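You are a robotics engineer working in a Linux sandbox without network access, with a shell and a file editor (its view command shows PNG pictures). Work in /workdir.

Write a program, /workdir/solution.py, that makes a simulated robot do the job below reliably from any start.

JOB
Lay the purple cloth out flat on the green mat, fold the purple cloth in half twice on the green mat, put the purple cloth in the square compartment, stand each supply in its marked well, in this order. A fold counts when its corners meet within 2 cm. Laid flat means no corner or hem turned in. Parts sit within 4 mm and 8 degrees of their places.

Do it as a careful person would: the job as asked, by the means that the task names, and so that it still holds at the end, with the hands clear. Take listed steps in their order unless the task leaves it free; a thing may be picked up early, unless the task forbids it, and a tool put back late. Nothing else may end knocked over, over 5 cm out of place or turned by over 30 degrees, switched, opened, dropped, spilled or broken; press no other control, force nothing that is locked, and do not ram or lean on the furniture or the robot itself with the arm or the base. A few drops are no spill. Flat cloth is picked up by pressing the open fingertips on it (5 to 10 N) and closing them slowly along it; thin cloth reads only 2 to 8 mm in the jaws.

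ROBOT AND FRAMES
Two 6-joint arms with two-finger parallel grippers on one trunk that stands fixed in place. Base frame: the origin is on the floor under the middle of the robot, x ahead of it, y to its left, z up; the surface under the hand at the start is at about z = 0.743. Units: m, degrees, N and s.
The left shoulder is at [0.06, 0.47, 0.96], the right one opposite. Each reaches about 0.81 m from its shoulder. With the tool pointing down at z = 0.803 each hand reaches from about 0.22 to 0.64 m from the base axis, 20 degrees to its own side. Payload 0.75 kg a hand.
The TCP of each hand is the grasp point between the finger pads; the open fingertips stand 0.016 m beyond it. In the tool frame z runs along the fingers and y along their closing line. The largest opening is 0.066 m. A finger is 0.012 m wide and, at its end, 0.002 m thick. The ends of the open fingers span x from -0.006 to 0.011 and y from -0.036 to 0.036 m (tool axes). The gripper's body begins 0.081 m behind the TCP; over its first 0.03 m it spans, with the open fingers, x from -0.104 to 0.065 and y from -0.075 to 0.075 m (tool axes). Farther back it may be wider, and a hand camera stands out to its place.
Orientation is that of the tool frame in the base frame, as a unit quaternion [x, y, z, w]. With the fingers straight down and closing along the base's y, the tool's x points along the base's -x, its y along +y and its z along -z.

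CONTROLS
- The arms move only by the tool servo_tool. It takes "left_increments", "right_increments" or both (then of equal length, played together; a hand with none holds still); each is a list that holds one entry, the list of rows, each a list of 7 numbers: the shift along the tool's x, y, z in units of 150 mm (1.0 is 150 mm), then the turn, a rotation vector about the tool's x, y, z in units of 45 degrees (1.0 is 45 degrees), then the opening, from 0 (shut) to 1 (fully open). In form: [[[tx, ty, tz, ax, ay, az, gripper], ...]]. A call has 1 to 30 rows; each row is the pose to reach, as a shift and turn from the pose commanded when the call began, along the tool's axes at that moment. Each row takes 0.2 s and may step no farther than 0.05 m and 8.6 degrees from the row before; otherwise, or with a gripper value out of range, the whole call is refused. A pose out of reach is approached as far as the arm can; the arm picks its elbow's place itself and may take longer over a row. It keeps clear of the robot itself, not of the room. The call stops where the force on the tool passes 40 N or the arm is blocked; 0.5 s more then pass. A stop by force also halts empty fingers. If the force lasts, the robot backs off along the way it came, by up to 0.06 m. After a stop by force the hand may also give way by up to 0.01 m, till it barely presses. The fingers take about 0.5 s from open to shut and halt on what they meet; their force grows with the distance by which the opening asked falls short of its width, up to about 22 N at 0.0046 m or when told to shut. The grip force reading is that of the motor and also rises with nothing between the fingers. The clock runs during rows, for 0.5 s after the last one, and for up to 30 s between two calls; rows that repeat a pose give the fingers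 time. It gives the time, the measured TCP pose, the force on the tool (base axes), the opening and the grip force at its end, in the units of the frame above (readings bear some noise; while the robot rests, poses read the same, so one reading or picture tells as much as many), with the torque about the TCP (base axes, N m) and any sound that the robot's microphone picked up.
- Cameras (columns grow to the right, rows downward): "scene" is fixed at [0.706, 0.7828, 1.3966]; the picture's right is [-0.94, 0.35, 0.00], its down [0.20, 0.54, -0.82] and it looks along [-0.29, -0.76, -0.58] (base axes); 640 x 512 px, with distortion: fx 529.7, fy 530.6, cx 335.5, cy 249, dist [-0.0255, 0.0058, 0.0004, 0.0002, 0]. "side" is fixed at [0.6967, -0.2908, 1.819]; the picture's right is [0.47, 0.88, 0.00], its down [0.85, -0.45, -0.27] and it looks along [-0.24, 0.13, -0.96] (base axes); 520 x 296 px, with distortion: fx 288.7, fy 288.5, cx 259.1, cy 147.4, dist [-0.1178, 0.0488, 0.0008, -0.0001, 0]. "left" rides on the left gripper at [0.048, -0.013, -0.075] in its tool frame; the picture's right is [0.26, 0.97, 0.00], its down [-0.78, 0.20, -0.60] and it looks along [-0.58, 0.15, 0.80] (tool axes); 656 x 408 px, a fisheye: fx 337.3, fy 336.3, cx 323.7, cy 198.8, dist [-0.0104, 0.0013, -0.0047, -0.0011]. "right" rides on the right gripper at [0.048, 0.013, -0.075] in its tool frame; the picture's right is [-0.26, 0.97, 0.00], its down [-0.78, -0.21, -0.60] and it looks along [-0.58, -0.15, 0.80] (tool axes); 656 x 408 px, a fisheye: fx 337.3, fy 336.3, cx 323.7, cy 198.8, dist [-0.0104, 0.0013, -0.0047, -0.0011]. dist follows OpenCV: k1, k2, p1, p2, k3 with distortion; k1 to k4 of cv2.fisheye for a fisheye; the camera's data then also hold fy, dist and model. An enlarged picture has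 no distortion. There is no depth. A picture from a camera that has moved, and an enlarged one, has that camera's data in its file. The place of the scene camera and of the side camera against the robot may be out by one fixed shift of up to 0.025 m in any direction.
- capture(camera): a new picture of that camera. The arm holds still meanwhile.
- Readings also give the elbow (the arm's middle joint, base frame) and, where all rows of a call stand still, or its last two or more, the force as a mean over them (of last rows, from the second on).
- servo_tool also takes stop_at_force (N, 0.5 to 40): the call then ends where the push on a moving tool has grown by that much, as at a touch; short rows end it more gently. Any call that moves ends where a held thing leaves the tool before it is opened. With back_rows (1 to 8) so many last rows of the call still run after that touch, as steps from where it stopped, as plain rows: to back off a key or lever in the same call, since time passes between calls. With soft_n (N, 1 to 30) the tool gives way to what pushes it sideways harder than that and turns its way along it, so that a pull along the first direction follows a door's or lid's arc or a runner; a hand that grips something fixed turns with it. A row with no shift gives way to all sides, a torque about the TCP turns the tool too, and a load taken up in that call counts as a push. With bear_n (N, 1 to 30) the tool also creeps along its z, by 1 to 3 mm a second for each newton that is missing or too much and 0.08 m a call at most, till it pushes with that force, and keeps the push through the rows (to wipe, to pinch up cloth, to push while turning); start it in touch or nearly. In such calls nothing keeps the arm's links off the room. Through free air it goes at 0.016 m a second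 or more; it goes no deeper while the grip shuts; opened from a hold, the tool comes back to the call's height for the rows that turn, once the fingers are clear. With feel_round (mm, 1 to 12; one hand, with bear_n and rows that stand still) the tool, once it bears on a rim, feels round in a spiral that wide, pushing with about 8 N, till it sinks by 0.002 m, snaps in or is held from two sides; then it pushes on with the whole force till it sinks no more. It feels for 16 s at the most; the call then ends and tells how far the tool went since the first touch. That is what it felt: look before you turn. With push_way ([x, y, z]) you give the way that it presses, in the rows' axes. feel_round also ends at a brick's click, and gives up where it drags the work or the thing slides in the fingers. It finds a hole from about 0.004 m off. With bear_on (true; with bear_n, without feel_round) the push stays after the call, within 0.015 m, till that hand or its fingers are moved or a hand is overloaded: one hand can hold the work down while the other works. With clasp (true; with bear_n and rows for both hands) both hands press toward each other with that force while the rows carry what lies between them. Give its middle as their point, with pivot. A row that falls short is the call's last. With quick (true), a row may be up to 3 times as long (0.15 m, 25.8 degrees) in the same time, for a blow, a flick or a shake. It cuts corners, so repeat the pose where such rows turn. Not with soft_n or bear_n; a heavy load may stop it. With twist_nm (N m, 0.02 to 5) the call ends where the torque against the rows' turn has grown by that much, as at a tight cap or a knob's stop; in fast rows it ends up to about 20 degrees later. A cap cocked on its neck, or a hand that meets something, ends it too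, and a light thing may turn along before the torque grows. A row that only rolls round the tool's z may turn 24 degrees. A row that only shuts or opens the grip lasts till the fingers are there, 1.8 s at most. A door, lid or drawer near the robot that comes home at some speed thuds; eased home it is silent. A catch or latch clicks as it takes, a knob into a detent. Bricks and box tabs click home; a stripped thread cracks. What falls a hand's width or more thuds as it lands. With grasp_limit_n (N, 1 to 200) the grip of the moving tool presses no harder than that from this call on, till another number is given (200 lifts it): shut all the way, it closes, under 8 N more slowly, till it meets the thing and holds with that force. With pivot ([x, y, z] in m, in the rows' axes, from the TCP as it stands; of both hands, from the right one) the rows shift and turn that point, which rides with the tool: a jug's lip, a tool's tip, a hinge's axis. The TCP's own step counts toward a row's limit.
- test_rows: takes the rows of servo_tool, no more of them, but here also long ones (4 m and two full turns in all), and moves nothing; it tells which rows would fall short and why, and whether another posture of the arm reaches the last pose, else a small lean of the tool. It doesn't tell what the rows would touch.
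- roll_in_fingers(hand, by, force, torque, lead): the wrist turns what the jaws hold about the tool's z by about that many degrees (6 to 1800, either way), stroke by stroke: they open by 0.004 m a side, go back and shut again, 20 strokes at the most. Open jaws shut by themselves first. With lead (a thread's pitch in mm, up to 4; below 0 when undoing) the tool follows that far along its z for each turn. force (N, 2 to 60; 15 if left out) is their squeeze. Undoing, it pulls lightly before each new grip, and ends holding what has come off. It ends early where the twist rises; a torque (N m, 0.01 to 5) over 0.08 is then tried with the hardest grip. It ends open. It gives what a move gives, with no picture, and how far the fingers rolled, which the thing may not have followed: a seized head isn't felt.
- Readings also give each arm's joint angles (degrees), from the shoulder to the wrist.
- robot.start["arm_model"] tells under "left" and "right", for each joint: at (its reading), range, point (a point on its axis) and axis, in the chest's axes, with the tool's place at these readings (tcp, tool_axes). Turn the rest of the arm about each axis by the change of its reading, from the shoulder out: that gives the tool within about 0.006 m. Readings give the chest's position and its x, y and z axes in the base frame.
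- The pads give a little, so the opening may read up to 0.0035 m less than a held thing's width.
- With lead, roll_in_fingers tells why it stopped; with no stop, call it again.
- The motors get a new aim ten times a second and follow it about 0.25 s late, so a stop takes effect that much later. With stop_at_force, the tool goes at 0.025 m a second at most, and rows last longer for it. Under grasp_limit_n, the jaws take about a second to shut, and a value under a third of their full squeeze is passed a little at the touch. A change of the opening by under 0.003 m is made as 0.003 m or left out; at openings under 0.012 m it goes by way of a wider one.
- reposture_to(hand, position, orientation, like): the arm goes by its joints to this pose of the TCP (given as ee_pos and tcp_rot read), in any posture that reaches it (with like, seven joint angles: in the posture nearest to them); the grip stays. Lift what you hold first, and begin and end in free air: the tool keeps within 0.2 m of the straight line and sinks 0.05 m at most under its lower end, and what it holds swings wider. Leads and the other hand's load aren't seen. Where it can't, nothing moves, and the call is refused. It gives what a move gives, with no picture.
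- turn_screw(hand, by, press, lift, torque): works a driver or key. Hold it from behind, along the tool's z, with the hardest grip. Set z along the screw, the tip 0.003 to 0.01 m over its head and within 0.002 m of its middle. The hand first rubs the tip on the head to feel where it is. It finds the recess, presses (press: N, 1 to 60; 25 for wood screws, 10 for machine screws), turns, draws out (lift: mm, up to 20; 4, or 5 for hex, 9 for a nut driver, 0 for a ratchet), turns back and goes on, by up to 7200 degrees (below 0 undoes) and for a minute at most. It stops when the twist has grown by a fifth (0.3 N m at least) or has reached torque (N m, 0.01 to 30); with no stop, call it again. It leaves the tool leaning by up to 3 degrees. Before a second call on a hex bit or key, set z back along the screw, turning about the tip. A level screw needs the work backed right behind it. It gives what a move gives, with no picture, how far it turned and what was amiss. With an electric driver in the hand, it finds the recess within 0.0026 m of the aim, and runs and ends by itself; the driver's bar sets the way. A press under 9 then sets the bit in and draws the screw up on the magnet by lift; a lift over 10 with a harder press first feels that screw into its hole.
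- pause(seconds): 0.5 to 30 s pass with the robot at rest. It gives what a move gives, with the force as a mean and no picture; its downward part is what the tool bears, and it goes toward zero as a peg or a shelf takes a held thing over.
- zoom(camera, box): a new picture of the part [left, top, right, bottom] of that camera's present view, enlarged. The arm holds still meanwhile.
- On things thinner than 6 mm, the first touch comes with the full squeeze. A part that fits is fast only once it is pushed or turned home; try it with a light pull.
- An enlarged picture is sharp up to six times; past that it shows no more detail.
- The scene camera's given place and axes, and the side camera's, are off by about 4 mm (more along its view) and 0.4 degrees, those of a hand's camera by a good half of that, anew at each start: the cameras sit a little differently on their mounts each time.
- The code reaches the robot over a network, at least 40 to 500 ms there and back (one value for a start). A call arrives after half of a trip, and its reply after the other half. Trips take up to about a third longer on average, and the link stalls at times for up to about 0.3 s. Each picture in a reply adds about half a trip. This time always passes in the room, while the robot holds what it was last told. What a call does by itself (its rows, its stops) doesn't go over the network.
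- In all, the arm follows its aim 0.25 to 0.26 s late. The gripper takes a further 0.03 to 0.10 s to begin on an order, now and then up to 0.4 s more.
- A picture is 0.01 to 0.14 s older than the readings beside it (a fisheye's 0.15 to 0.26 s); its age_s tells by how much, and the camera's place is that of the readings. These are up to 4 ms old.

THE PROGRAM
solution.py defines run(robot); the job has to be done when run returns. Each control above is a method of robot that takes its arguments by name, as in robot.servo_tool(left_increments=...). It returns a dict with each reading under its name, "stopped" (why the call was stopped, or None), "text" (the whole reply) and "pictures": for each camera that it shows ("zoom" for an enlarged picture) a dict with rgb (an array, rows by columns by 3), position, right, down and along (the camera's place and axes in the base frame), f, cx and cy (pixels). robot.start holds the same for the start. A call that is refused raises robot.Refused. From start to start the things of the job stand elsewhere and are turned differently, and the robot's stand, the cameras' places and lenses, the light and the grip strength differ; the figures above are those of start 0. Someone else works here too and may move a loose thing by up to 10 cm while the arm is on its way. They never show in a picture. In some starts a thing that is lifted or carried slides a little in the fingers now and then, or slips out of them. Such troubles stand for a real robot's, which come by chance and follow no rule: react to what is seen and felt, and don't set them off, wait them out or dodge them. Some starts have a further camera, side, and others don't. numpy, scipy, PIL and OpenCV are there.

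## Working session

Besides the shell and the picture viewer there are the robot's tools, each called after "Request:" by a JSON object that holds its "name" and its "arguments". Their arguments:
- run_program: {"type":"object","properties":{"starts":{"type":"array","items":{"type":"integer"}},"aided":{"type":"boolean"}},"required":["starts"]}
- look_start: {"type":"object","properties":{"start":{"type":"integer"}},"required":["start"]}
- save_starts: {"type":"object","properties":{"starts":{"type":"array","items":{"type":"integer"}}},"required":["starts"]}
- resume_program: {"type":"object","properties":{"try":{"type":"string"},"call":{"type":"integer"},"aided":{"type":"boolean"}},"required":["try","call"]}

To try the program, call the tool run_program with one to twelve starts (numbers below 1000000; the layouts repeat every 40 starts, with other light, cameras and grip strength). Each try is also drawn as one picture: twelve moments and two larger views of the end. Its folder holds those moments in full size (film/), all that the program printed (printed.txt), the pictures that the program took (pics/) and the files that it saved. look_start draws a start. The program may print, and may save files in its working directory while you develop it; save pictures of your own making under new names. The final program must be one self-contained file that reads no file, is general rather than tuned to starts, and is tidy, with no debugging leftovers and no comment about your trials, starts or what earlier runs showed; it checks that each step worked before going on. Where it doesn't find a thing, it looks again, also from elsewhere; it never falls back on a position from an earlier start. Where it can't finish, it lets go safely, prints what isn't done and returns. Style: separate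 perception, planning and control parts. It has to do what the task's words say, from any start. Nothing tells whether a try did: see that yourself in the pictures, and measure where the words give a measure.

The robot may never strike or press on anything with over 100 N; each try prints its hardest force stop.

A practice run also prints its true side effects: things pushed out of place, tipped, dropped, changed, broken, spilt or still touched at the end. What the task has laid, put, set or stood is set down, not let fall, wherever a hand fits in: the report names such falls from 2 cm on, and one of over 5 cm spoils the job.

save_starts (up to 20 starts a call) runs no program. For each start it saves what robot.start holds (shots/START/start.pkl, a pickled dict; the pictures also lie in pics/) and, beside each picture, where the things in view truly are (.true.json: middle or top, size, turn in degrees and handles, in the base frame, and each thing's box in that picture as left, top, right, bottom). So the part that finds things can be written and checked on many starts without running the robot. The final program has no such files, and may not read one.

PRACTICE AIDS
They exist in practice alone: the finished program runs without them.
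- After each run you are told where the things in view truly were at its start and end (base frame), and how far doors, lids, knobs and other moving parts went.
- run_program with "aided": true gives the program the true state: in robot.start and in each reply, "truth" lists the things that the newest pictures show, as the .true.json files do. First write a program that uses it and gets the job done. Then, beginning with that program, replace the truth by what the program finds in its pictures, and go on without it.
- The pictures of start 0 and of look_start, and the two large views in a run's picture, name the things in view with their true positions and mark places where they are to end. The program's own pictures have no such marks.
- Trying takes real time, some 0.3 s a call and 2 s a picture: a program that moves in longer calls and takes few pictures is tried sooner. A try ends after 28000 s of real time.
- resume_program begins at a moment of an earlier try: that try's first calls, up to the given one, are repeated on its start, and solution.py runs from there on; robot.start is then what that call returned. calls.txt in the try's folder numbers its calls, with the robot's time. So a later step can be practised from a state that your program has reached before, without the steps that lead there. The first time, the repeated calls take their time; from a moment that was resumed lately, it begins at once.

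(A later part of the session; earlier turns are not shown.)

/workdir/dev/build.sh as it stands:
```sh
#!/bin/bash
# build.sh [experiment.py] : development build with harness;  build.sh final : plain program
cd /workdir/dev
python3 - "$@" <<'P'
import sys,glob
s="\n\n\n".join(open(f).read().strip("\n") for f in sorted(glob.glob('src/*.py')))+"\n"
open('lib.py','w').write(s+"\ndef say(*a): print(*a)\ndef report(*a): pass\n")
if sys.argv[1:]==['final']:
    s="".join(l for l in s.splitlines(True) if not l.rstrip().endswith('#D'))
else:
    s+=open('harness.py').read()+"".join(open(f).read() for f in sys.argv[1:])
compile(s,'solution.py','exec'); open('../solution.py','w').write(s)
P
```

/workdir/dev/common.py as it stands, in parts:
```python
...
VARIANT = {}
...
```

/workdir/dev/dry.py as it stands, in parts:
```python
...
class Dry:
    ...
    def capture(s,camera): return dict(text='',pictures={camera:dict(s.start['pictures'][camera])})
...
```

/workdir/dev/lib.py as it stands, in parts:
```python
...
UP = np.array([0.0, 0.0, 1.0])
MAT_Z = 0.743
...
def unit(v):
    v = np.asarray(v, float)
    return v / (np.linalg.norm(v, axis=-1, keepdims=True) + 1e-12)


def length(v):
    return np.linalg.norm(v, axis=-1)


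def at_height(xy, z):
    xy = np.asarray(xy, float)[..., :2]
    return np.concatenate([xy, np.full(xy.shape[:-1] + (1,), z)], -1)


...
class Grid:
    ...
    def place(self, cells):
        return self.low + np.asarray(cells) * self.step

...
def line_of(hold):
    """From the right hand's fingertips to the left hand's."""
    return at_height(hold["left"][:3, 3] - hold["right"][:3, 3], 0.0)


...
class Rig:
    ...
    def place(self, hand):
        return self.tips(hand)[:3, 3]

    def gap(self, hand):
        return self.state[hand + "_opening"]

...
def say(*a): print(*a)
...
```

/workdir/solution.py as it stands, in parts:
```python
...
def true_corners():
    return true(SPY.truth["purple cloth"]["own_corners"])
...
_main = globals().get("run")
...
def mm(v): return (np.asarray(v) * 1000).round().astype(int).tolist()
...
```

```bash
cd /workdir/dev; cat > e33.py <<'E'
DEADLINE = 3000
def peek(rig, tag): pass
def lags(rig, hold, tag):
    rig.robot.capture(camera=rig.fixed[-1])
    line = unit(at_height(rig.place("left") - rig.place("right"), 0)); A = np.array([np.cross(line, UP), line, UP]).T
    cs = (true_corners()[VARIANT["order"]] - np.mean([rig.place(h) for h in hold], 0)) @ A
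    say("RES", tag, [round(rig.gap(h) * 1000, 1) for h in hold], "z", mm([rig.place(h)[2] - MAT_Z for h in hold]), "along", mm(cs[:, 0]), "lat", mm(cs[:, 1]), "up", mm(cs[:, 2]))
def hanging(rig, hold): lags(rig, hold, " hang%d" % (1 + (length(line_of(hold)) < 0.2)))
def experiment(robot):
    _main(robot)
E
./build.sh common.py e33.py; sed -i 's/^DEADLINE = 3000/DEADLINE = 16/' ../solution.py; timeout 100 python3 dry.py 3 2000 | tail -20; cat dry.py; python3 -m pyflakes lib.py 2>/dev/null | head -30
```

```text
[#391 522s r12] RES slip? foam ball 0.9 0.0 err [-12, -697, 38] 0
[#391 522s r12]   near look 1.0 [0. 0. 0.]
[#394 526s r12] RES entered foam ball depth 8 tilt 0 0.9 true 24 0 [ 0. -0. -0.] {'r': [-0.0, -0.0, -0.1]} [-2, 1, 0.0]
[#398 530s r12] RES seated? foam ball [0, 0, 0] 0.9 true [10, 702, -8] 0
[#404 543s r12]   grip 0.9 [-0.4  0.   5.1] 0.5 err [-78, -428, 19] 0 0.0035
[#414 562s r12]   grip 0.9 [ 0.2 -0.   6.6] 0.4 err [-37, -659, 36] 0 0.0035
[#416 565s r13]   side look 1.0 [-2, 1, 0.0] [-2, 1, 0.0]
[#418 566s r13] RES slip? pin tube 0.9 0.0 err [-99, -872, 38] 0
[#418 566s r13]   near look 1.0 [0. 0. 0.]
[#421 571s r13] RES entered pin tube depth 8 tilt 0 0.9 true 24 0 [ 0. -0. -0.] {'r': [-0.1, -0.0, -0.2]} [-2, 1, 0.0]
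[#425 575s r13] RES seated? pin tube [0, 0, 0] 0.9 true [96, 877, -8] 0
[#427 577s r13] RES seated? pin tube [0, 0, 0] 0.9 true [96, 877, -8] 0
[#432 584s r13]   grip 0.9 [-0.  -0.   5.9] 0.4 err [-35, -657, 42] 0 0.0035
[#434 587s r13]   side look 1.0 [-2, 1, 0.0] [-2, 1, 0.0]
[#436 589s r13] RES slip? pin tube 0.9 0.0 err [-99, -872, 38] 0
[#436 589s r13]   near look 1.0 [0. 0. 0.]
[#439 593s r13] RES entered pin tube depth 8 tilt 0 0.9 true 24 0 [ 0. -0. -0.] {'r': [-0.1, -0.0, -0.2]} [-2, 1, 0.0]
[#443 597s r13] RES seated? pin tube [0, 0, 0] 0.9 true [96, 877, -8] 0
[#444 601s r13] END
The cloth and all supplies are in their places.
import sys,os,pickle,json,numpy as np
from scipy.spatial.transform import Rotation as Rot
n=int(sys.argv[1]); src=open('/workdir/solution.py').read()
class Dry:
    class Refused(Exception): pass
    def __init__(s):
        s.start=pickle.load(open(f'/workdir/shots/{n%20}/start.pkl','rb')); s.start['truth']=json.load(open(f'/workdir/shots/{n%20}/pics/000_scene.true.json'))['things']; s.s=dict(s.start,text='')
    def servo_tool(s,**kw):
        s.s=dict(s.s)
        for h in('left','right'):
            if h+'_increments' in kw:
                r=np.array(kw[h+'_increments'][0]); assert len(r)<=30 and np.isfinite(r).all(); q=3 if kw.get('quick') else 1
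                p=np.vstack([np.zeros(7),r]); assert np.linalg.norm(np.diff(p[:,:3],axis=0),axis=1).max()*.15<=.05*q
                R=Rot.from_rotvec(p[:,3:6]*45,degrees=True); assert np.degrees((R[:-1].inv()*R[1:]).magnitude()).max()<=8.6*q
                R0=Rot.from_quat(s.s[h+'_tcp_rot']); P=s.s[h+'_ee_pos']+R0.apply(p[:,:3]*.15); Z=(R0*R).apply([0,0,1])
                d=np.linalg.norm(P-.2*Z-[.06,.47 if h=='left' else -.47,.96],axis=1).max()
                if d>0.6: print('OVERREACH',h,round(d,3),'t',s.s['time'],P[-1].round(2))
                s.s[h+'_ee_pos']=list(P[-1]); s.s[h+'_tcp_rot']=list((R0*R[-1]).as_quat()); s.s[h+'_opening']=max(r[-1,6]*.066,.0035); k=len(r)
        s.s['time']+=k*.2+.6; return s.s
    def reposture_to(s,hand,position,orientation,like): s.s=dict(s.s); s.s[hand+'_ee_pos']=position; s.s[hand+'_tcp_rot']=orientation; return s.s
    def pause(s,seconds): s.s=dict(s.s,time=s.s['time']+seconds); return s.s
    def capture(s,camera): return dict(text='',pictures={camera:dict(s.start['pictures'][camera])})
    def zoom(s,camera,box): return dict(text='',pictures={'zoom':dict(s.start['pictures'][camera])})
FAKE='''
SHAPES=[[(-.1,-.1),(.05,-.05),(.1,.1),(-.03,.06)],[(-.12,.13),(-.1,0),(.14,-.17),(.02,.1)],[(.1,.18),(-.14,.02),(.1,-.2)],[(-.15,-.15),(.15,-.15),(.15,.1),(.1,.15),(-.15,.15)],[(-.163,-.163),(.163,-.163),(.163,.163),(-.163,.163)]]
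def R(c,a,b,deg): return np.array([(-a,-b),(a,-b),(a,b),(-a,b)])@turn(UP*math.radians(deg))[:2,:2].T+c
_survey=survey; WIDE=[0]*2; TURN=[0]; _tc=Silhouette.top_corner
def _top(self,flat):
    _tc(self,flat); q=np.roll(self.quadrangle(),int(round(-TURN[0]/90)),0); return q,q[0]+0.004*unit(q[3]-q[0]),0.9
Silhouette.top_corner=_top
def survey(rig,mat,*a):
    if a and np.max(a[0])>0.2 and WIDE: WIDE.pop(); return _survey(rig,mat,*a)
    if a and np.max(a[0])>0.2: mat=SPY.mat
    if a and np.max(a[0])<0.2: SHAPES[:]=[R(0,.084,.084,1)]; FOLDS[0]=9
    v=rig.look("side"); p=np.array(SHAPES.pop(0) if len(SHAPES)>1 else SHAPES[0])+(work_centre(mat)-mat)[:2]*(FOLDS[0]==0); v.rgb=np.zeros_like(v.rgb)+MAT_COLOUR.astype(np.float32)
    cv2.fillPoly(v.rgb,[v.project(at_height(p+mat[:2],MAT_Z)).round().astype(np.int32)],(75,40,110)); SPY.robot.start['truth'][:]=[dict(t,own_corners=at_height(p[[0,1,-2,-1]]+SPY.truth['green mat']['top'][:2],MAT_Z+.05),lies_open=1) if t['name']=='purple cloth' else t for t in SPY.robot.start['truth']]; rig.pause(); return Silhouette([v],mat,0.32,MAT_Z)
FOLDS=[0]; _fold=hang_and_lay; _flat=is_flat
def is_flat(shape,slack=0): return _flat(shape,0.006) and slack>0
Silhouette.agrees_with=lambda *a:True
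_slide=slide
def slide(rig,shape,goal,swing): _slide(rig,shape,goal,swing); TURN[0]+=swing; SHAPES[:]=[R(goal[:2]-SPY.mat[:2],.165 if FOLDS[0]==1 else .082,.082,1)]
def check_grip(*a): pass
def find_supply(sights,s,*a): find_supply.scores=0; return Stance(true_centre(s) if TN[s] in SPY.truth else np.array([.4,.3,.76]),UP)
def sight_supply(rig,hand,supply,near,mat): return near
_fw=fit_wells; _se=is_seated; _fs=fit_supply
def fit_wells(v,c,*a): _fw(v,c,*a); return c,1.0
def is_seated(*a): _se(*a); return np.random.rand()>0.6
def fit_supply(v,s,st,*a,**k): _fs(v,s,st,*a,**k); return st,0.9
def hang_and_lay(rig,hold,flap,crease,*a):
    r=_fold(rig,hold,flap,crease,*a); FOLDS[0]+=1; c=(crease-SPY.mat)[:2]
    SHAPES[:]=[R(c,.082,.165 if FOLDS[0]==1 else .082,-2)]; return r
for _n in "gathered is_folded is_stowed".split():
    if _n in globals(): globals()[_n]=(lambda f: lambda *a,**k: [f(*a,**k),True][1])(globals()[_n])
'''
os.system(f'rm -rf /tmp/dry_start{n}'); os.makedirs(f'/tmp/dry_start{n}'); os.chdir(f'/tmp/dry_start{n}')
g={'__name__':'sol'}; exec(compile(src,'/workdir/solution.py','exec'),g); g['calibrate_arms']=lambda *a:None; exec(FAKE,g); g['run'](Dry()); os.system('tail -n %s log.txt | cut -c1-200'%(sys.argv[2] if len(sys.argv)>2 else 6))
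```

```bash
cd /workdir/dev; grep -n "Traceback\|SETBACK\|OVERREACH" /tmp/dry_start3/log.txt | head; cp -r src old/src_run055; ./build.sh common.py e33.py; grep -n "^DEADLINE" ../solution.py
```

```text
2721:DEADLINE = 3000
```

Request:
{"name": "run_program", "arguments": {"starts": [400,401,403,405,406,408,410,411,413,416,417,419], "aided": true}}

```text
start 400: the program ran to its end; ended at 745 s after 437 calls; force stops 0; side effects: kit crepe is still touched; picture: runs/055_start400/film.png
truly, at the start (base frame, m): purple cloth middle [0.605, 0.353, 0.762], its own corners [[0.504, 0.4, 0.741], [0.586, 0.323, 0.741], [0.605, 0.249, 0.741], [0.646, 0.43, 0.741]], 18% lying open; green mat top [0.525, -0.04, 0.743], turned -90.0 degrees; square compartment top [0.552, -0.395, 0.745], turned -90.0 degrees; small foam ball middle [0.478, 0.426, 0.762], turned 7.0 degrees; small glue pot middle [0.48, 0.291, 0.761], turned -96.0 degrees; blue pin tube middle [0.483, 0.227, 0.764], turned -100.0 degrees; red ribbon roll middle [0.353, 0.324, 0.755], turned 89.0 degrees; gold thread bobbin middle [0.35, 0.438, 0.76], turned -61.0 degrees
truly, at the end (base frame, m): purple cloth middle [0.255, -0.079, 0.839], its own corners [[0.246, -0.245, 0.77], [0.235, 0.085, 0.767], [0.257, 0.082, 0.761], [0.245, -0.237, 0.767]], 15% lying open; green mat top [0.525, -0.04, 0.743], turned -90.0 degrees; square compartment top [0.552, -0.395, 0.745], turned -90.0 degrees; small foam ball middle [0.478, 0.426, 0.762], turned 7.0 degrees; small glue pot middle [0.48, 0.291, 0.761], turned -96.0 degrees; blue pin tube middle [0.483, 0.227, 0.764], turned -100.0 degrees; red ribbon roll middle [0.353, 0.324, 0.755], turned 89.0 degrees; gold thread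 bobbin middle [0.35, 0.438, 0.76], turned -61.0 degrees; wooden kit case middle [0.51, -0.395, 0.752], turned -90.0 degrees
Setback: the cloth is out of reach.
TimeoutError: practice time limit

start 401: the program ran to its end; ended at 762 s after 469 calls; force stops 0; side effects: kit crepe is still touched; picture: runs/055_start401/film.png
truly, at the start (base frame, m): purple cloth middle [0.511, 0.307, 0.759], its own corners [[0.429, 0.35, 0.741], [0.479, 0.272, 0.741], [0.472, 0.205, 0.741], [0.633, 0.333, 0.743]], 22% lying open; green mat top [0.425, -0.04, 0.743], turned -90.0 degrees; square compartment top [0.452, -0.395, 0.745], turned -90.0 degrees; small foam ball middle [0.295, 0.341, 0.762], turned 97.0 degrees; small glue pot middle [0.466, 0.414, 0.761], turned -123.0 degrees; blue pin tube middle [0.356, 0.336, 0.764], turned 62.0 degrees; red ribbon roll middle [0.268, 0.268, 0.755], turned 174.0 degrees; gold thread bobbin middle [0.28, 0.205, 0.76], turned 173.0 degrees
truly, at the end (base frame, m): purple cloth middle [0.3, -0.037, 0.874], its own corners [[0.208, -0.096, 0.804], [0.302, -0.042, 1.104], [0.378, -0.068, 0.805], [0.279, 0.009, 0.75]], 13% lying open; green mat top [0.425, -0.04, 0.743], turned -90.0 degrees; square compartment top [0.452, -0.395, 0.745], turned -90.0 degrees; small foam ball middle [0.295, 0.341, 0.762], turned 97.0 degrees; small glue pot middle [0.466, 0.414, 0.761], turned -123.0 degrees; blue pin tube middle [0.356, 0.336, 0.764], turned 62.0 degrees; red ribbon roll middle [0.268, 0.268, 0.755], turned 174.0 degrees; gold thread bobbin middle [0.28, 0.205, 0.76], turned 173.0 degrees
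Setback: the corners of the second fold do not meet.
Setback: the corners of the first fold do not meet.
TimeoutError: practice time limit

start 403: the program ran to its end; ended at 758 s after 427 calls; force stops 0; side effects: kit crepe is still touched; picture: runs/055_start403/film.png
truly, at the start (base frame, m): purple cloth middle [0.518, 0.305, 0.76], its own corners [[0.438, 0.366, 0.741], [0.491, 0.267, 0.741], [0.502, 0.184, 0.741], [0.623, 0.32, 0.742]], 21% lying open; green mat top [0.425, -0.04, 0.743], turned -90.0 degrees; square compartment top [0.452, -0.395, 0.745], turned -90.0 degrees; small foam ball middle [0.309, 0.388, 0.762], turned 131.0 degrees; small glue pot middle [0.326, 0.229, 0.761], turned -176.0 degrees; blue pin tube middle [0.395, 0.439, 0.764], turned -85.0 degrees; red ribbon roll middle [0.321, 0.311, 0.755], turned -90.0 degrees; gold thread bobbin middle [0.375, 0.328, 0.76], turned -111.0 degrees
truly, at the end (base frame, m): purple cloth middle [0.457, -0.007, 0.745], its own corners [[0.618, -0.176, 0.744], [0.29, -0.156, 0.758], [0.295, 0.167, 0.744], [0.629, 0.144, 0.752]], 98% lying open; green mat top [0.425, -0.04, 0.743], turned -90.0 degrees; square compartment top [0.452, -0.395, 0.745], turned -90.0 degrees; small foam ball middle [0.309, 0.388, 0.762], turned 131.0 degrees; small glue pot middle [0.326, 0.229, 0.761], turned -176.0 degrees; blue pin tube middle [0.395, 0.439, 0.764], turned -85.0 degrees; red ribbon roll middle [0.321, 0.311, 0.755], turned -90.0 degrees; gold thread bobbin middle [0.375, 0.328, 0.76], turned -111.0 degrees; wooden kit case middle [0.41, -0.395, 0.752], turned -90.0 degrees
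Setback: the corners of the second fold do not meet.
TimeoutError: practice time limit

start 405: the program ran to its end; ended at 797 s after 481 calls; force stops 1, the hardest at 40 N; side effects: none; picture: runs/055_start405/film.png
truly, at the start (base frame, m): purple cloth middle [0.469, 0.286, 0.763], its own corners [[0.389, 0.356, 0.741], [0.44, 0.255, 0.741], [0.431, 0.181, 0.741], [0.537, 0.352, 0.741]], 20% lying open; green mat top [0.375, -0.04, 0.743], turned -90.0 degrees; square compartment top [0.402, -0.395, 0.745], turned -90.0 degrees; small foam ball middle [0.405, 0.425, 0.762], turned 96.0 degrees; small glue pot middle [0.32, 0.236, 0.761], turned -145.0 degrees; blue pin tube middle [0.337, 0.333, 0.764], turned 37.0 degrees; red ribbon roll middle [0.239, 0.245, 0.755], turned -146.0 degrees; gold thread bobbin middle [0.234, 0.366, 0.76], turned 34.0 degrees; wooden kit case middle [0.36, -0.395, 0.752], turned -90.0 degrees
truly, at the end (base frame, m): purple cloth middle [0.399, -0.393, 0.749], its own corners [[0.475, -0.307, 0.76], [0.467, -0.307, 0.746], [0.471, -0.306, 0.748], [0.471, -0.31, 0.758]], 25% lying open; green mat top [0.375, -0.04, 0.743], turned -90.0 degrees; square compartment top [0.4, -0.401, 0.745], turned -89.0 degrees; small foam ball middle [0.247, -0.322, 0.77], turned 118.0 degrees; small glue pot middle [0.247, -0.486, 0.769], turned -144.0 degrees; blue pin tube middle [0.248, -0.447, 0.772], turned 45.0 degrees; red ribbon roll middle [0.247, -0.409, 0.763], turned -133.0 degrees; gold thread bobbin middle [0.245, -0.368, 0.768], turned 25.0 degrees; wooden kit case middle [0.358, -0.402, 0.752], turned -89.0 degrees
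Setback: an arm met an obstacle.
The cloth and all supplies are in their places.

start 406: the program ran to its end; ended at 261 s after 161 calls; force stops 5, the hardest at 40 N; side effects: kit crepe is still touched; picture: runs/055_start406/film.png
truly, at the start (base frame, m): purple cloth middle [0.525, 0.302, 0.763], its own corners [[0.456, 0.383, 0.741], [0.485, 0.268, 0.741], [0.479, 0.192, 0.741], [0.649, 0.363, 0.742]], 26% lying open; green mat top [0.425, -0.04, 0.743], turned -90.0 degrees; square compartment top [0.452, -0.395, 0.745], turned -90.0 degrees; small foam ball middle [0.334, 0.355, 0.762], turned 18.0 degrees; small glue pot middle [0.307, 0.288, 0.761], turned 159.0 degrees; blue pin tube middle [0.347, 0.22, 0.764], turned -168.0 degrees; red ribbon roll middle [0.42, 0.46, 0.755], turned 156.0 degrees; gold thread bobbin middle [0.366, 0.291, 0.76], turned -18.0 degrees
truly, at the end (base frame, m): purple cloth middle [0.444, 0.033, 0.766], its own corners [[0.292, -0.131, 0.744], [0.61, -0.103, 0.744], [0.585, 0.142, 0.75], [0.32, 0.126, 0.861]], 77% lying open; green mat top [0.425, -0.04, 0.743], turned -90.0 degrees; square compartment top [0.452, -0.395, 0.745], turned -90.0 degrees; small foam ball middle [0.334, 0.355, 0.762], turned 18.0 degrees; small glue pot middle [0.307, 0.288, 0.761], turned 159.0 degrees; blue pin tube middle [0.347, 0.22, 0.764], turned -168.0 degrees; red ribbon roll middle [0.42, 0.46, 0.755], turned 156.0 degrees; gold thread bobbin middle [0.366, 0.291, 0.76], turned -18.0 degrees
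Setback: an arm met an obstacle.
Setback: an arm met an obstacle.
Setback: an arm met an obstacle.
Setback: an arm met an obstacle.
Not put away: purple cloth, glue pot, pin tube, ribbon roll, thread bobbin, foam ball.

start 408: the program ran to its end; ended at 880 s after 489 calls; force stops 0; side effects: none; picture: runs/055_start408/film.png
truly, at the start (base frame, m): purple cloth middle [0.662, 0.312, 0.761], its own corners [[0.601, 0.4, 0.741], [0.57, 0.289, 0.741], [0.581, 0.257, 0.742], [0.705, 0.332, 0.78]], 20% lying open; green mat top [0.525, -0.04, 0.743], turned -90.0 degrees; square compartment top [0.552, -0.395, 0.745], turned -90.0 degrees; small foam ball middle [0.385, 0.367, 0.762], turned -76.0 degrees; small glue pot middle [0.381, 0.285, 0.761], turned -175.0 degrees; blue pin tube middle [0.443, 0.372, 0.764], turned 106.0 degrees; red ribbon roll middle [0.35, 0.22, 0.755], turned -3.0 degrees; gold thread bobbin middle [0.491, 0.227, 0.76], turned 126.0 degrees
truly, at the end (base frame, m): purple cloth middle [0.531, -0.007, 0.745], its own corners [[0.375, 0.174, 0.744], [0.354, -0.16, 0.744], [0.687, -0.184, 0.747], [0.705, 0.143, 0.744]], 100% lying open; green mat top [0.525, -0.04, 0.743], turned -90.0 degrees; square compartment top [0.552, -0.395, 0.745], turned -90.0 degrees; small foam ball middle [0.385, 0.367, 0.762], turned -76.0 degrees; small glue pot middle [0.381, 0.285, 0.761], turned -175.0 degrees; blue pin tube middle [0.443, 0.372, 0.764], turned 106.0 degrees; red ribbon roll middle [0.35, 0.22, 0.755], turned -3.0 degrees; gold thread bobbin middle [0.491, 0.227, 0.76], turned 126.0 degrees; wooden kit case middle [0.51, -0.395, 0.752], turned -90.0 degrees
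Setback: the corners of the second fold do not meet.
TimeoutError: practice time limit

start 410: the program ran to its end; ended at 723 s after 423 calls; force stops 0; side effects: none; picture: runs/055_start410/film.png
truly, at the start (base frame, m): purple cloth middle [0.503, 0.325, 0.763], its own corners [[0.413, 0.382, 0.741], [0.476, 0.288, 0.741], [0.489, 0.209, 0.741], [0.575, 0.387, 0.741]], 20% lying open; green mat top [0.425, -0.04, 0.743], turned -90.0 degrees; square compartment top [0.452, -0.395, 0.745], turned -90.0 degrees; small foam ball middle [0.294, 0.489, 0.762], turned -121.0 degrees; small glue pot middle [0.397, 0.433, 0.761], turned 137.0 degrees; blue pin tube middle [0.301, 0.234, 0.764], turned -55.0 degrees; red ribbon roll middle [0.364, 0.298, 0.755], turned 152.0 degrees; gold thread bobbin middle [0.402, 0.219, 0.76], turned 17.0 degrees
truly, at the end (base frame, m): purple cloth middle [0.507, -0.161, 0.752], its own corners [[0.407, -0.013, 0.746], [0.43, -0.04, 0.745], [0.646, -0.241, 0.781], [0.61, -0.196, 0.759]], 40% lying open; green mat top [0.425, -0.04, 0.743], turned -90.0 degrees; square compartment top [0.452, -0.395, 0.745], turned -90.0 degrees; small foam ball middle [0.294, 0.489, 0.762], turned -121.0 degrees; small glue pot middle [0.397, 0.433, 0.761], turned 137.0 degrees; blue pin tube middle [0.301, 0.234, 0.764], turned -55.0 degrees; red ribbon roll middle [0.364, 0.298, 0.755], turned 152.0 degrees; gold thread bobbin middle [0.402, 0.219, 0.76], turned 17.0 degrees; wooden kit case middle [0.41, -0.395, 0.752], turned -90.0 degrees
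Setback: the corners of the second fold do not meet.
Setback: the corners of the second fold do not meet.
TimeoutError: practice time limit

start 411: the program ran to its end; ended at 804 s after 491 calls; force stops 0; side effects: kit crepe is still touched; picture: runs/055_start411/film.png
truly, at the start (base frame, m): purple cloth middle [0.594, 0.295, 0.759], its own corners [[0.511, 0.334, 0.741], [0.564, 0.256, 0.741], [0.56, 0.185, 0.741], [0.709, 0.332, 0.744]], 22% lying open; green mat top [0.475, -0.04, 0.743], turned -90.0 degrees; square compartment top [0.502, -0.395, 0.745], turned -90.0 degrees; small foam ball middle [0.413, 0.321, 0.762], turned -142.0 degrees; small glue pot middle [0.337, 0.242, 0.761], turned -37.0 degrees; blue pin tube middle [0.387, 0.401, 0.764], turned -7.0 degrees; red ribbon roll middle [0.402, 0.243, 0.755], turned 101.0 degrees; gold thread bobbin middle [0.311, 0.451, 0.76], turned -41.0 degrees
truly, at the end (base frame, m): purple cloth middle [0.385, -0.067, 0.746], its own corners [[0.309, 0.103, 0.744], [0.308, 0.1, 0.747], [0.308, -0.233, 0.76], [0.307, -0.235, 0.744]], 51% lying open; green mat top [0.475, -0.04, 0.743], turned -90.0 degrees; square compartment top [0.502, -0.395, 0.745], turned -90.0 degrees; small foam ball middle [0.413, 0.321, 0.762], turned -142.0 degrees; small glue pot middle [0.337, 0.242, 0.761], turned -37.0 degrees; blue pin tube middle [0.387, 0.401, 0.764], turned -7.0 degrees; red ribbon roll middle [0.402, 0.243, 0.755], turned 101.0 degrees; gold thread bobbin middle [0.311, 0.451, 0.76], turned -41.0 degrees; wooden kit case middle [0.46, -0.395, 0.752], turned -90.0 degrees
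Setback: the corners of the second fold do not meet.
Setback: the corners of the second fold do not meet.
TimeoutError: practice time limit

start 413: the program ran to its end; ended at 636 s after 380 calls; force stops 5, the hardest at 40 N; side effects: kit crepe is still touched; picture: runs/055_start413/film.png
truly, at the start (base frame, m): purple cloth middle [0.631, 0.321, 0.764], its own corners [[0.537, 0.343, 0.741], [0.603, 0.273, 0.741], [0.602, 0.213, 0.741], [0.624, 0.372, 0.797]], 21% lying open; green mat top [0.525, -0.04, 0.743], turned -90.0 degrees; square compartment top [0.552, -0.395, 0.745], turned -90.0 degrees; small foam ball middle [0.424, 0.265, 0.762], turned -153.0 degrees; small glue pot middle [0.358, 0.413, 0.761], turned -144.0 degrees; blue pin tube middle [0.356, 0.215, 0.764], turned -71.0 degrees; red ribbon roll middle [0.538, 0.43, 0.755], turned 133.0 degrees; gold thread bobbin middle [0.459, 0.326, 0.76], turned -76.0 degrees
truly, at the end (base frame, m): purple cloth middle [0.501, -0.122, 0.769], its own corners [[0.514, -0.18, 0.748], [0.459, -0.069, 0.744], [0.486, -0.047, 0.744], [0.476, -0.193, 0.744]], 14% lying open; green mat top [0.525, -0.04, 0.743], turned -90.0 degrees; square compartment top [0.552, -0.395, 0.745], turned -90.0 degrees; small foam ball middle [0.424, 0.265, 0.762], turned -153.0 degrees; small glue pot middle [0.358, 0.413, 0.761], turned -144.0 degrees; blue pin tube middle [0.356, 0.215, 0.764], turned -71.0 degrees; red ribbon roll middle [0.538, 0.43, 0.755], turned 133.0 degrees; gold thread bobbin middle [0.459, 0.326, 0.76], turned -76.0 degrees; wooden kit case middle [0.51, -0.395, 0.752], turned -90.0 degrees
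Setback: the corners of the second fold do not meet.
Setback: an arm met an obstacle.
Setback: an arm met an obstacle.
Setback: an arm met an obstacle.
Setback: an arm met an obstacle.
Setback: an arm met an obstacle.
Setback: an arm met an obstacle.
Setback: an arm met an obstacle.
TimeoutError: practice time limit

start 416: the program ran to its end; ended at 895 s after 471 calls; force stops 0; side effects: kit crepe is still touched; picture: runs/055_start416/film.png
truly, at the start (base frame, m): purple cloth middle [0.54, 0.307, 0.763], its own corners [[0.445, 0.352, 0.741], [0.521, 0.269, 0.741], [0.531, 0.2, 0.741], [0.55, 0.385, 0.749]], 18% lying open; green mat top [0.425, -0.04, 0.743], turned -90.0 degrees; square compartment top [0.452, -0.395, 0.745], turned -90.0 degrees; small foam ball middle [0.347, 0.234, 0.762], turned -95.0 degrees; small glue pot middle [0.385, 0.477, 0.761], turned -5.0 degrees; blue pin tube middle [0.361, 0.297, 0.764], turned 30.0 degrees; red ribbon roll middle [0.281, 0.26, 0.755], turned -92.0 degrees; gold thread bobbin middle [0.356, 0.351, 0.76], turned -62.0 degrees
truly, at the end (base frame, m): purple cloth middle [0.182, -0.072, 0.842], its own corners [[0.174, -0.24, 0.765], [0.194, -0.232, 0.766], [0.197, 0.097, 0.771], [0.175, 0.089, 0.766]], 9% lying open; green mat top [0.425, -0.04, 0.743], turned -90.0 degrees; square compartment top [0.452, -0.395, 0.745], turned -90.0 degrees; small foam ball middle [0.344, 0.24, 0.762], turned -97.0 degrees; small glue pot middle [0.385, 0.477, 0.761], turned -5.0 degrees; blue pin tube middle [0.361, 0.297, 0.764], turned 30.0 degrees; red ribbon roll middle [0.281, 0.26, 0.755], turned -92.0 degrees; gold thread bobbin middle [0.356, 0.351, 0.76], turned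 -62.0 degrees; wooden kit case middle [0.41, -0.395, 0.752], turned -90.0 degrees
Setback: the corners of the second fold do not meet.
TimeoutError: practice time limit

start 417: the program ran to its end; ended at 923 s after 524 calls; force stops 0; side effects: kit ribbon is still touched; picture: runs/055_start417/film.png
truly, at the start (base frame, m): purple cloth middle [0.533, 0.312, 0.766], its own corners [[0.482, 0.407, 0.741], [0.488, 0.288, 0.741], [0.468, 0.223, 0.741], [0.558, 0.383, 0.756]], 18% lying open; green mat top [0.425, -0.04, 0.743], turned -90.0 degrees; square compartment top [0.452, -0.395, 0.745], turned -90.0 degrees; small foam ball middle [0.276, 0.293, 0.762], turned -73.0 degrees; small glue pot middle [0.319, 0.213, 0.761], turned 55.0 degrees; blue pin tube middle [0.369, 0.327, 0.764], turned 68.0 degrees; red ribbon roll middle [0.388, 0.434, 0.755], turned 10.0 degrees; gold thread bobbin middle [0.379, 0.236, 0.76], turned 75.0 degrees
truly, at the end (base frame, m): purple cloth middle [0.448, -0.393, 0.75], its own corners [[0.524, -0.307, 0.748], [0.525, -0.307, 0.746], [0.514, -0.312, 0.77], [0.513, -0.315, 0.759]], 25% lying open; green mat top [0.425, -0.04, 0.743], turned -90.0 degrees; square compartment top [0.452, -0.395, 0.745], turned -90.0 degrees; small foam ball middle [0.298, -0.315, 0.77], turned -73.0 degrees; small glue pot middle [0.299, -0.478, 0.769], turned 45.0 degrees; blue pin tube middle [0.298, -0.439, 0.772], turned 68.0 degrees; red ribbon roll middle [0.33, -0.036, 0.758], turned 39.0 degrees; gold thread bobbin middle [0.298, -0.359, 0.768], turned 76.0 degrees; wooden kit case middle [0.41, -0.395, 0.752], turned -90.0 degrees
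Setback: the corners of the second fold do not meet.
TimeoutError: practice time limit

start 419: the program ran to its end; ended at 746 s after 456 calls; force stops 0; side effects: none; picture: runs/055_start419/film.png
truly, at the start (base frame, m): purple cloth middle [0.547, 0.303, 0.761], its own corners [[0.446, 0.353, 0.741], [0.515, 0.261, 0.741], [0.519, 0.199, 0.741], [0.618, 0.382, 0.741]], 21% lying open; green mat top [0.425, -0.04, 0.743], turned -90.0 degrees; square compartment top [0.452, -0.395, 0.745], turned -90.0 degrees; small foam ball middle [0.409, 0.439, 0.762], turned -154.0 degrees; small glue pot middle [0.288, 0.367, 0.761], turned 132.0 degrees; blue pin tube middle [0.323, 0.223, 0.764], turned -137.0 degrees; red ribbon roll middle [0.298, 0.289, 0.755], turned -151.0 degrees; gold thread bobbin middle [0.378, 0.272, 0.76], turned -136.0 degrees
truly, at the end (base frame, m): purple cloth middle [0.386, -0.013, 0.748], its own corners [[0.243, 0.109, 0.767], [0.254, -0.133, 0.751], [0.577, -0.13, 0.744], [0.457, 0.111, 0.744]], 72% lying open; green mat top [0.425, -0.04, 0.743], turned -90.0 degrees; square compartment top [0.452, -0.395, 0.745], turned -90.0 degrees; small foam ball middle [0.409, 0.439, 0.762], turned -154.0 degrees; small glue pot middle [0.288, 0.367, 0.761], turned 132.0 degrees; blue pin tube middle [0.323, 0.223, 0.764], turned -137.0 degrees; red ribbon roll middle [0.298, 0.289, 0.755], turned -151.0 degrees; gold thread bobbin middle [0.378, 0.272, 0.76], turned -136.0 degrees; wooden kit case middle [0.41, -0.395, 0.752], turned -90.0 degrees
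Setback: the corners of the second fold do not meet.
Setback: the corners of the second fold do not meet.
TimeoutError: practice time limit
```

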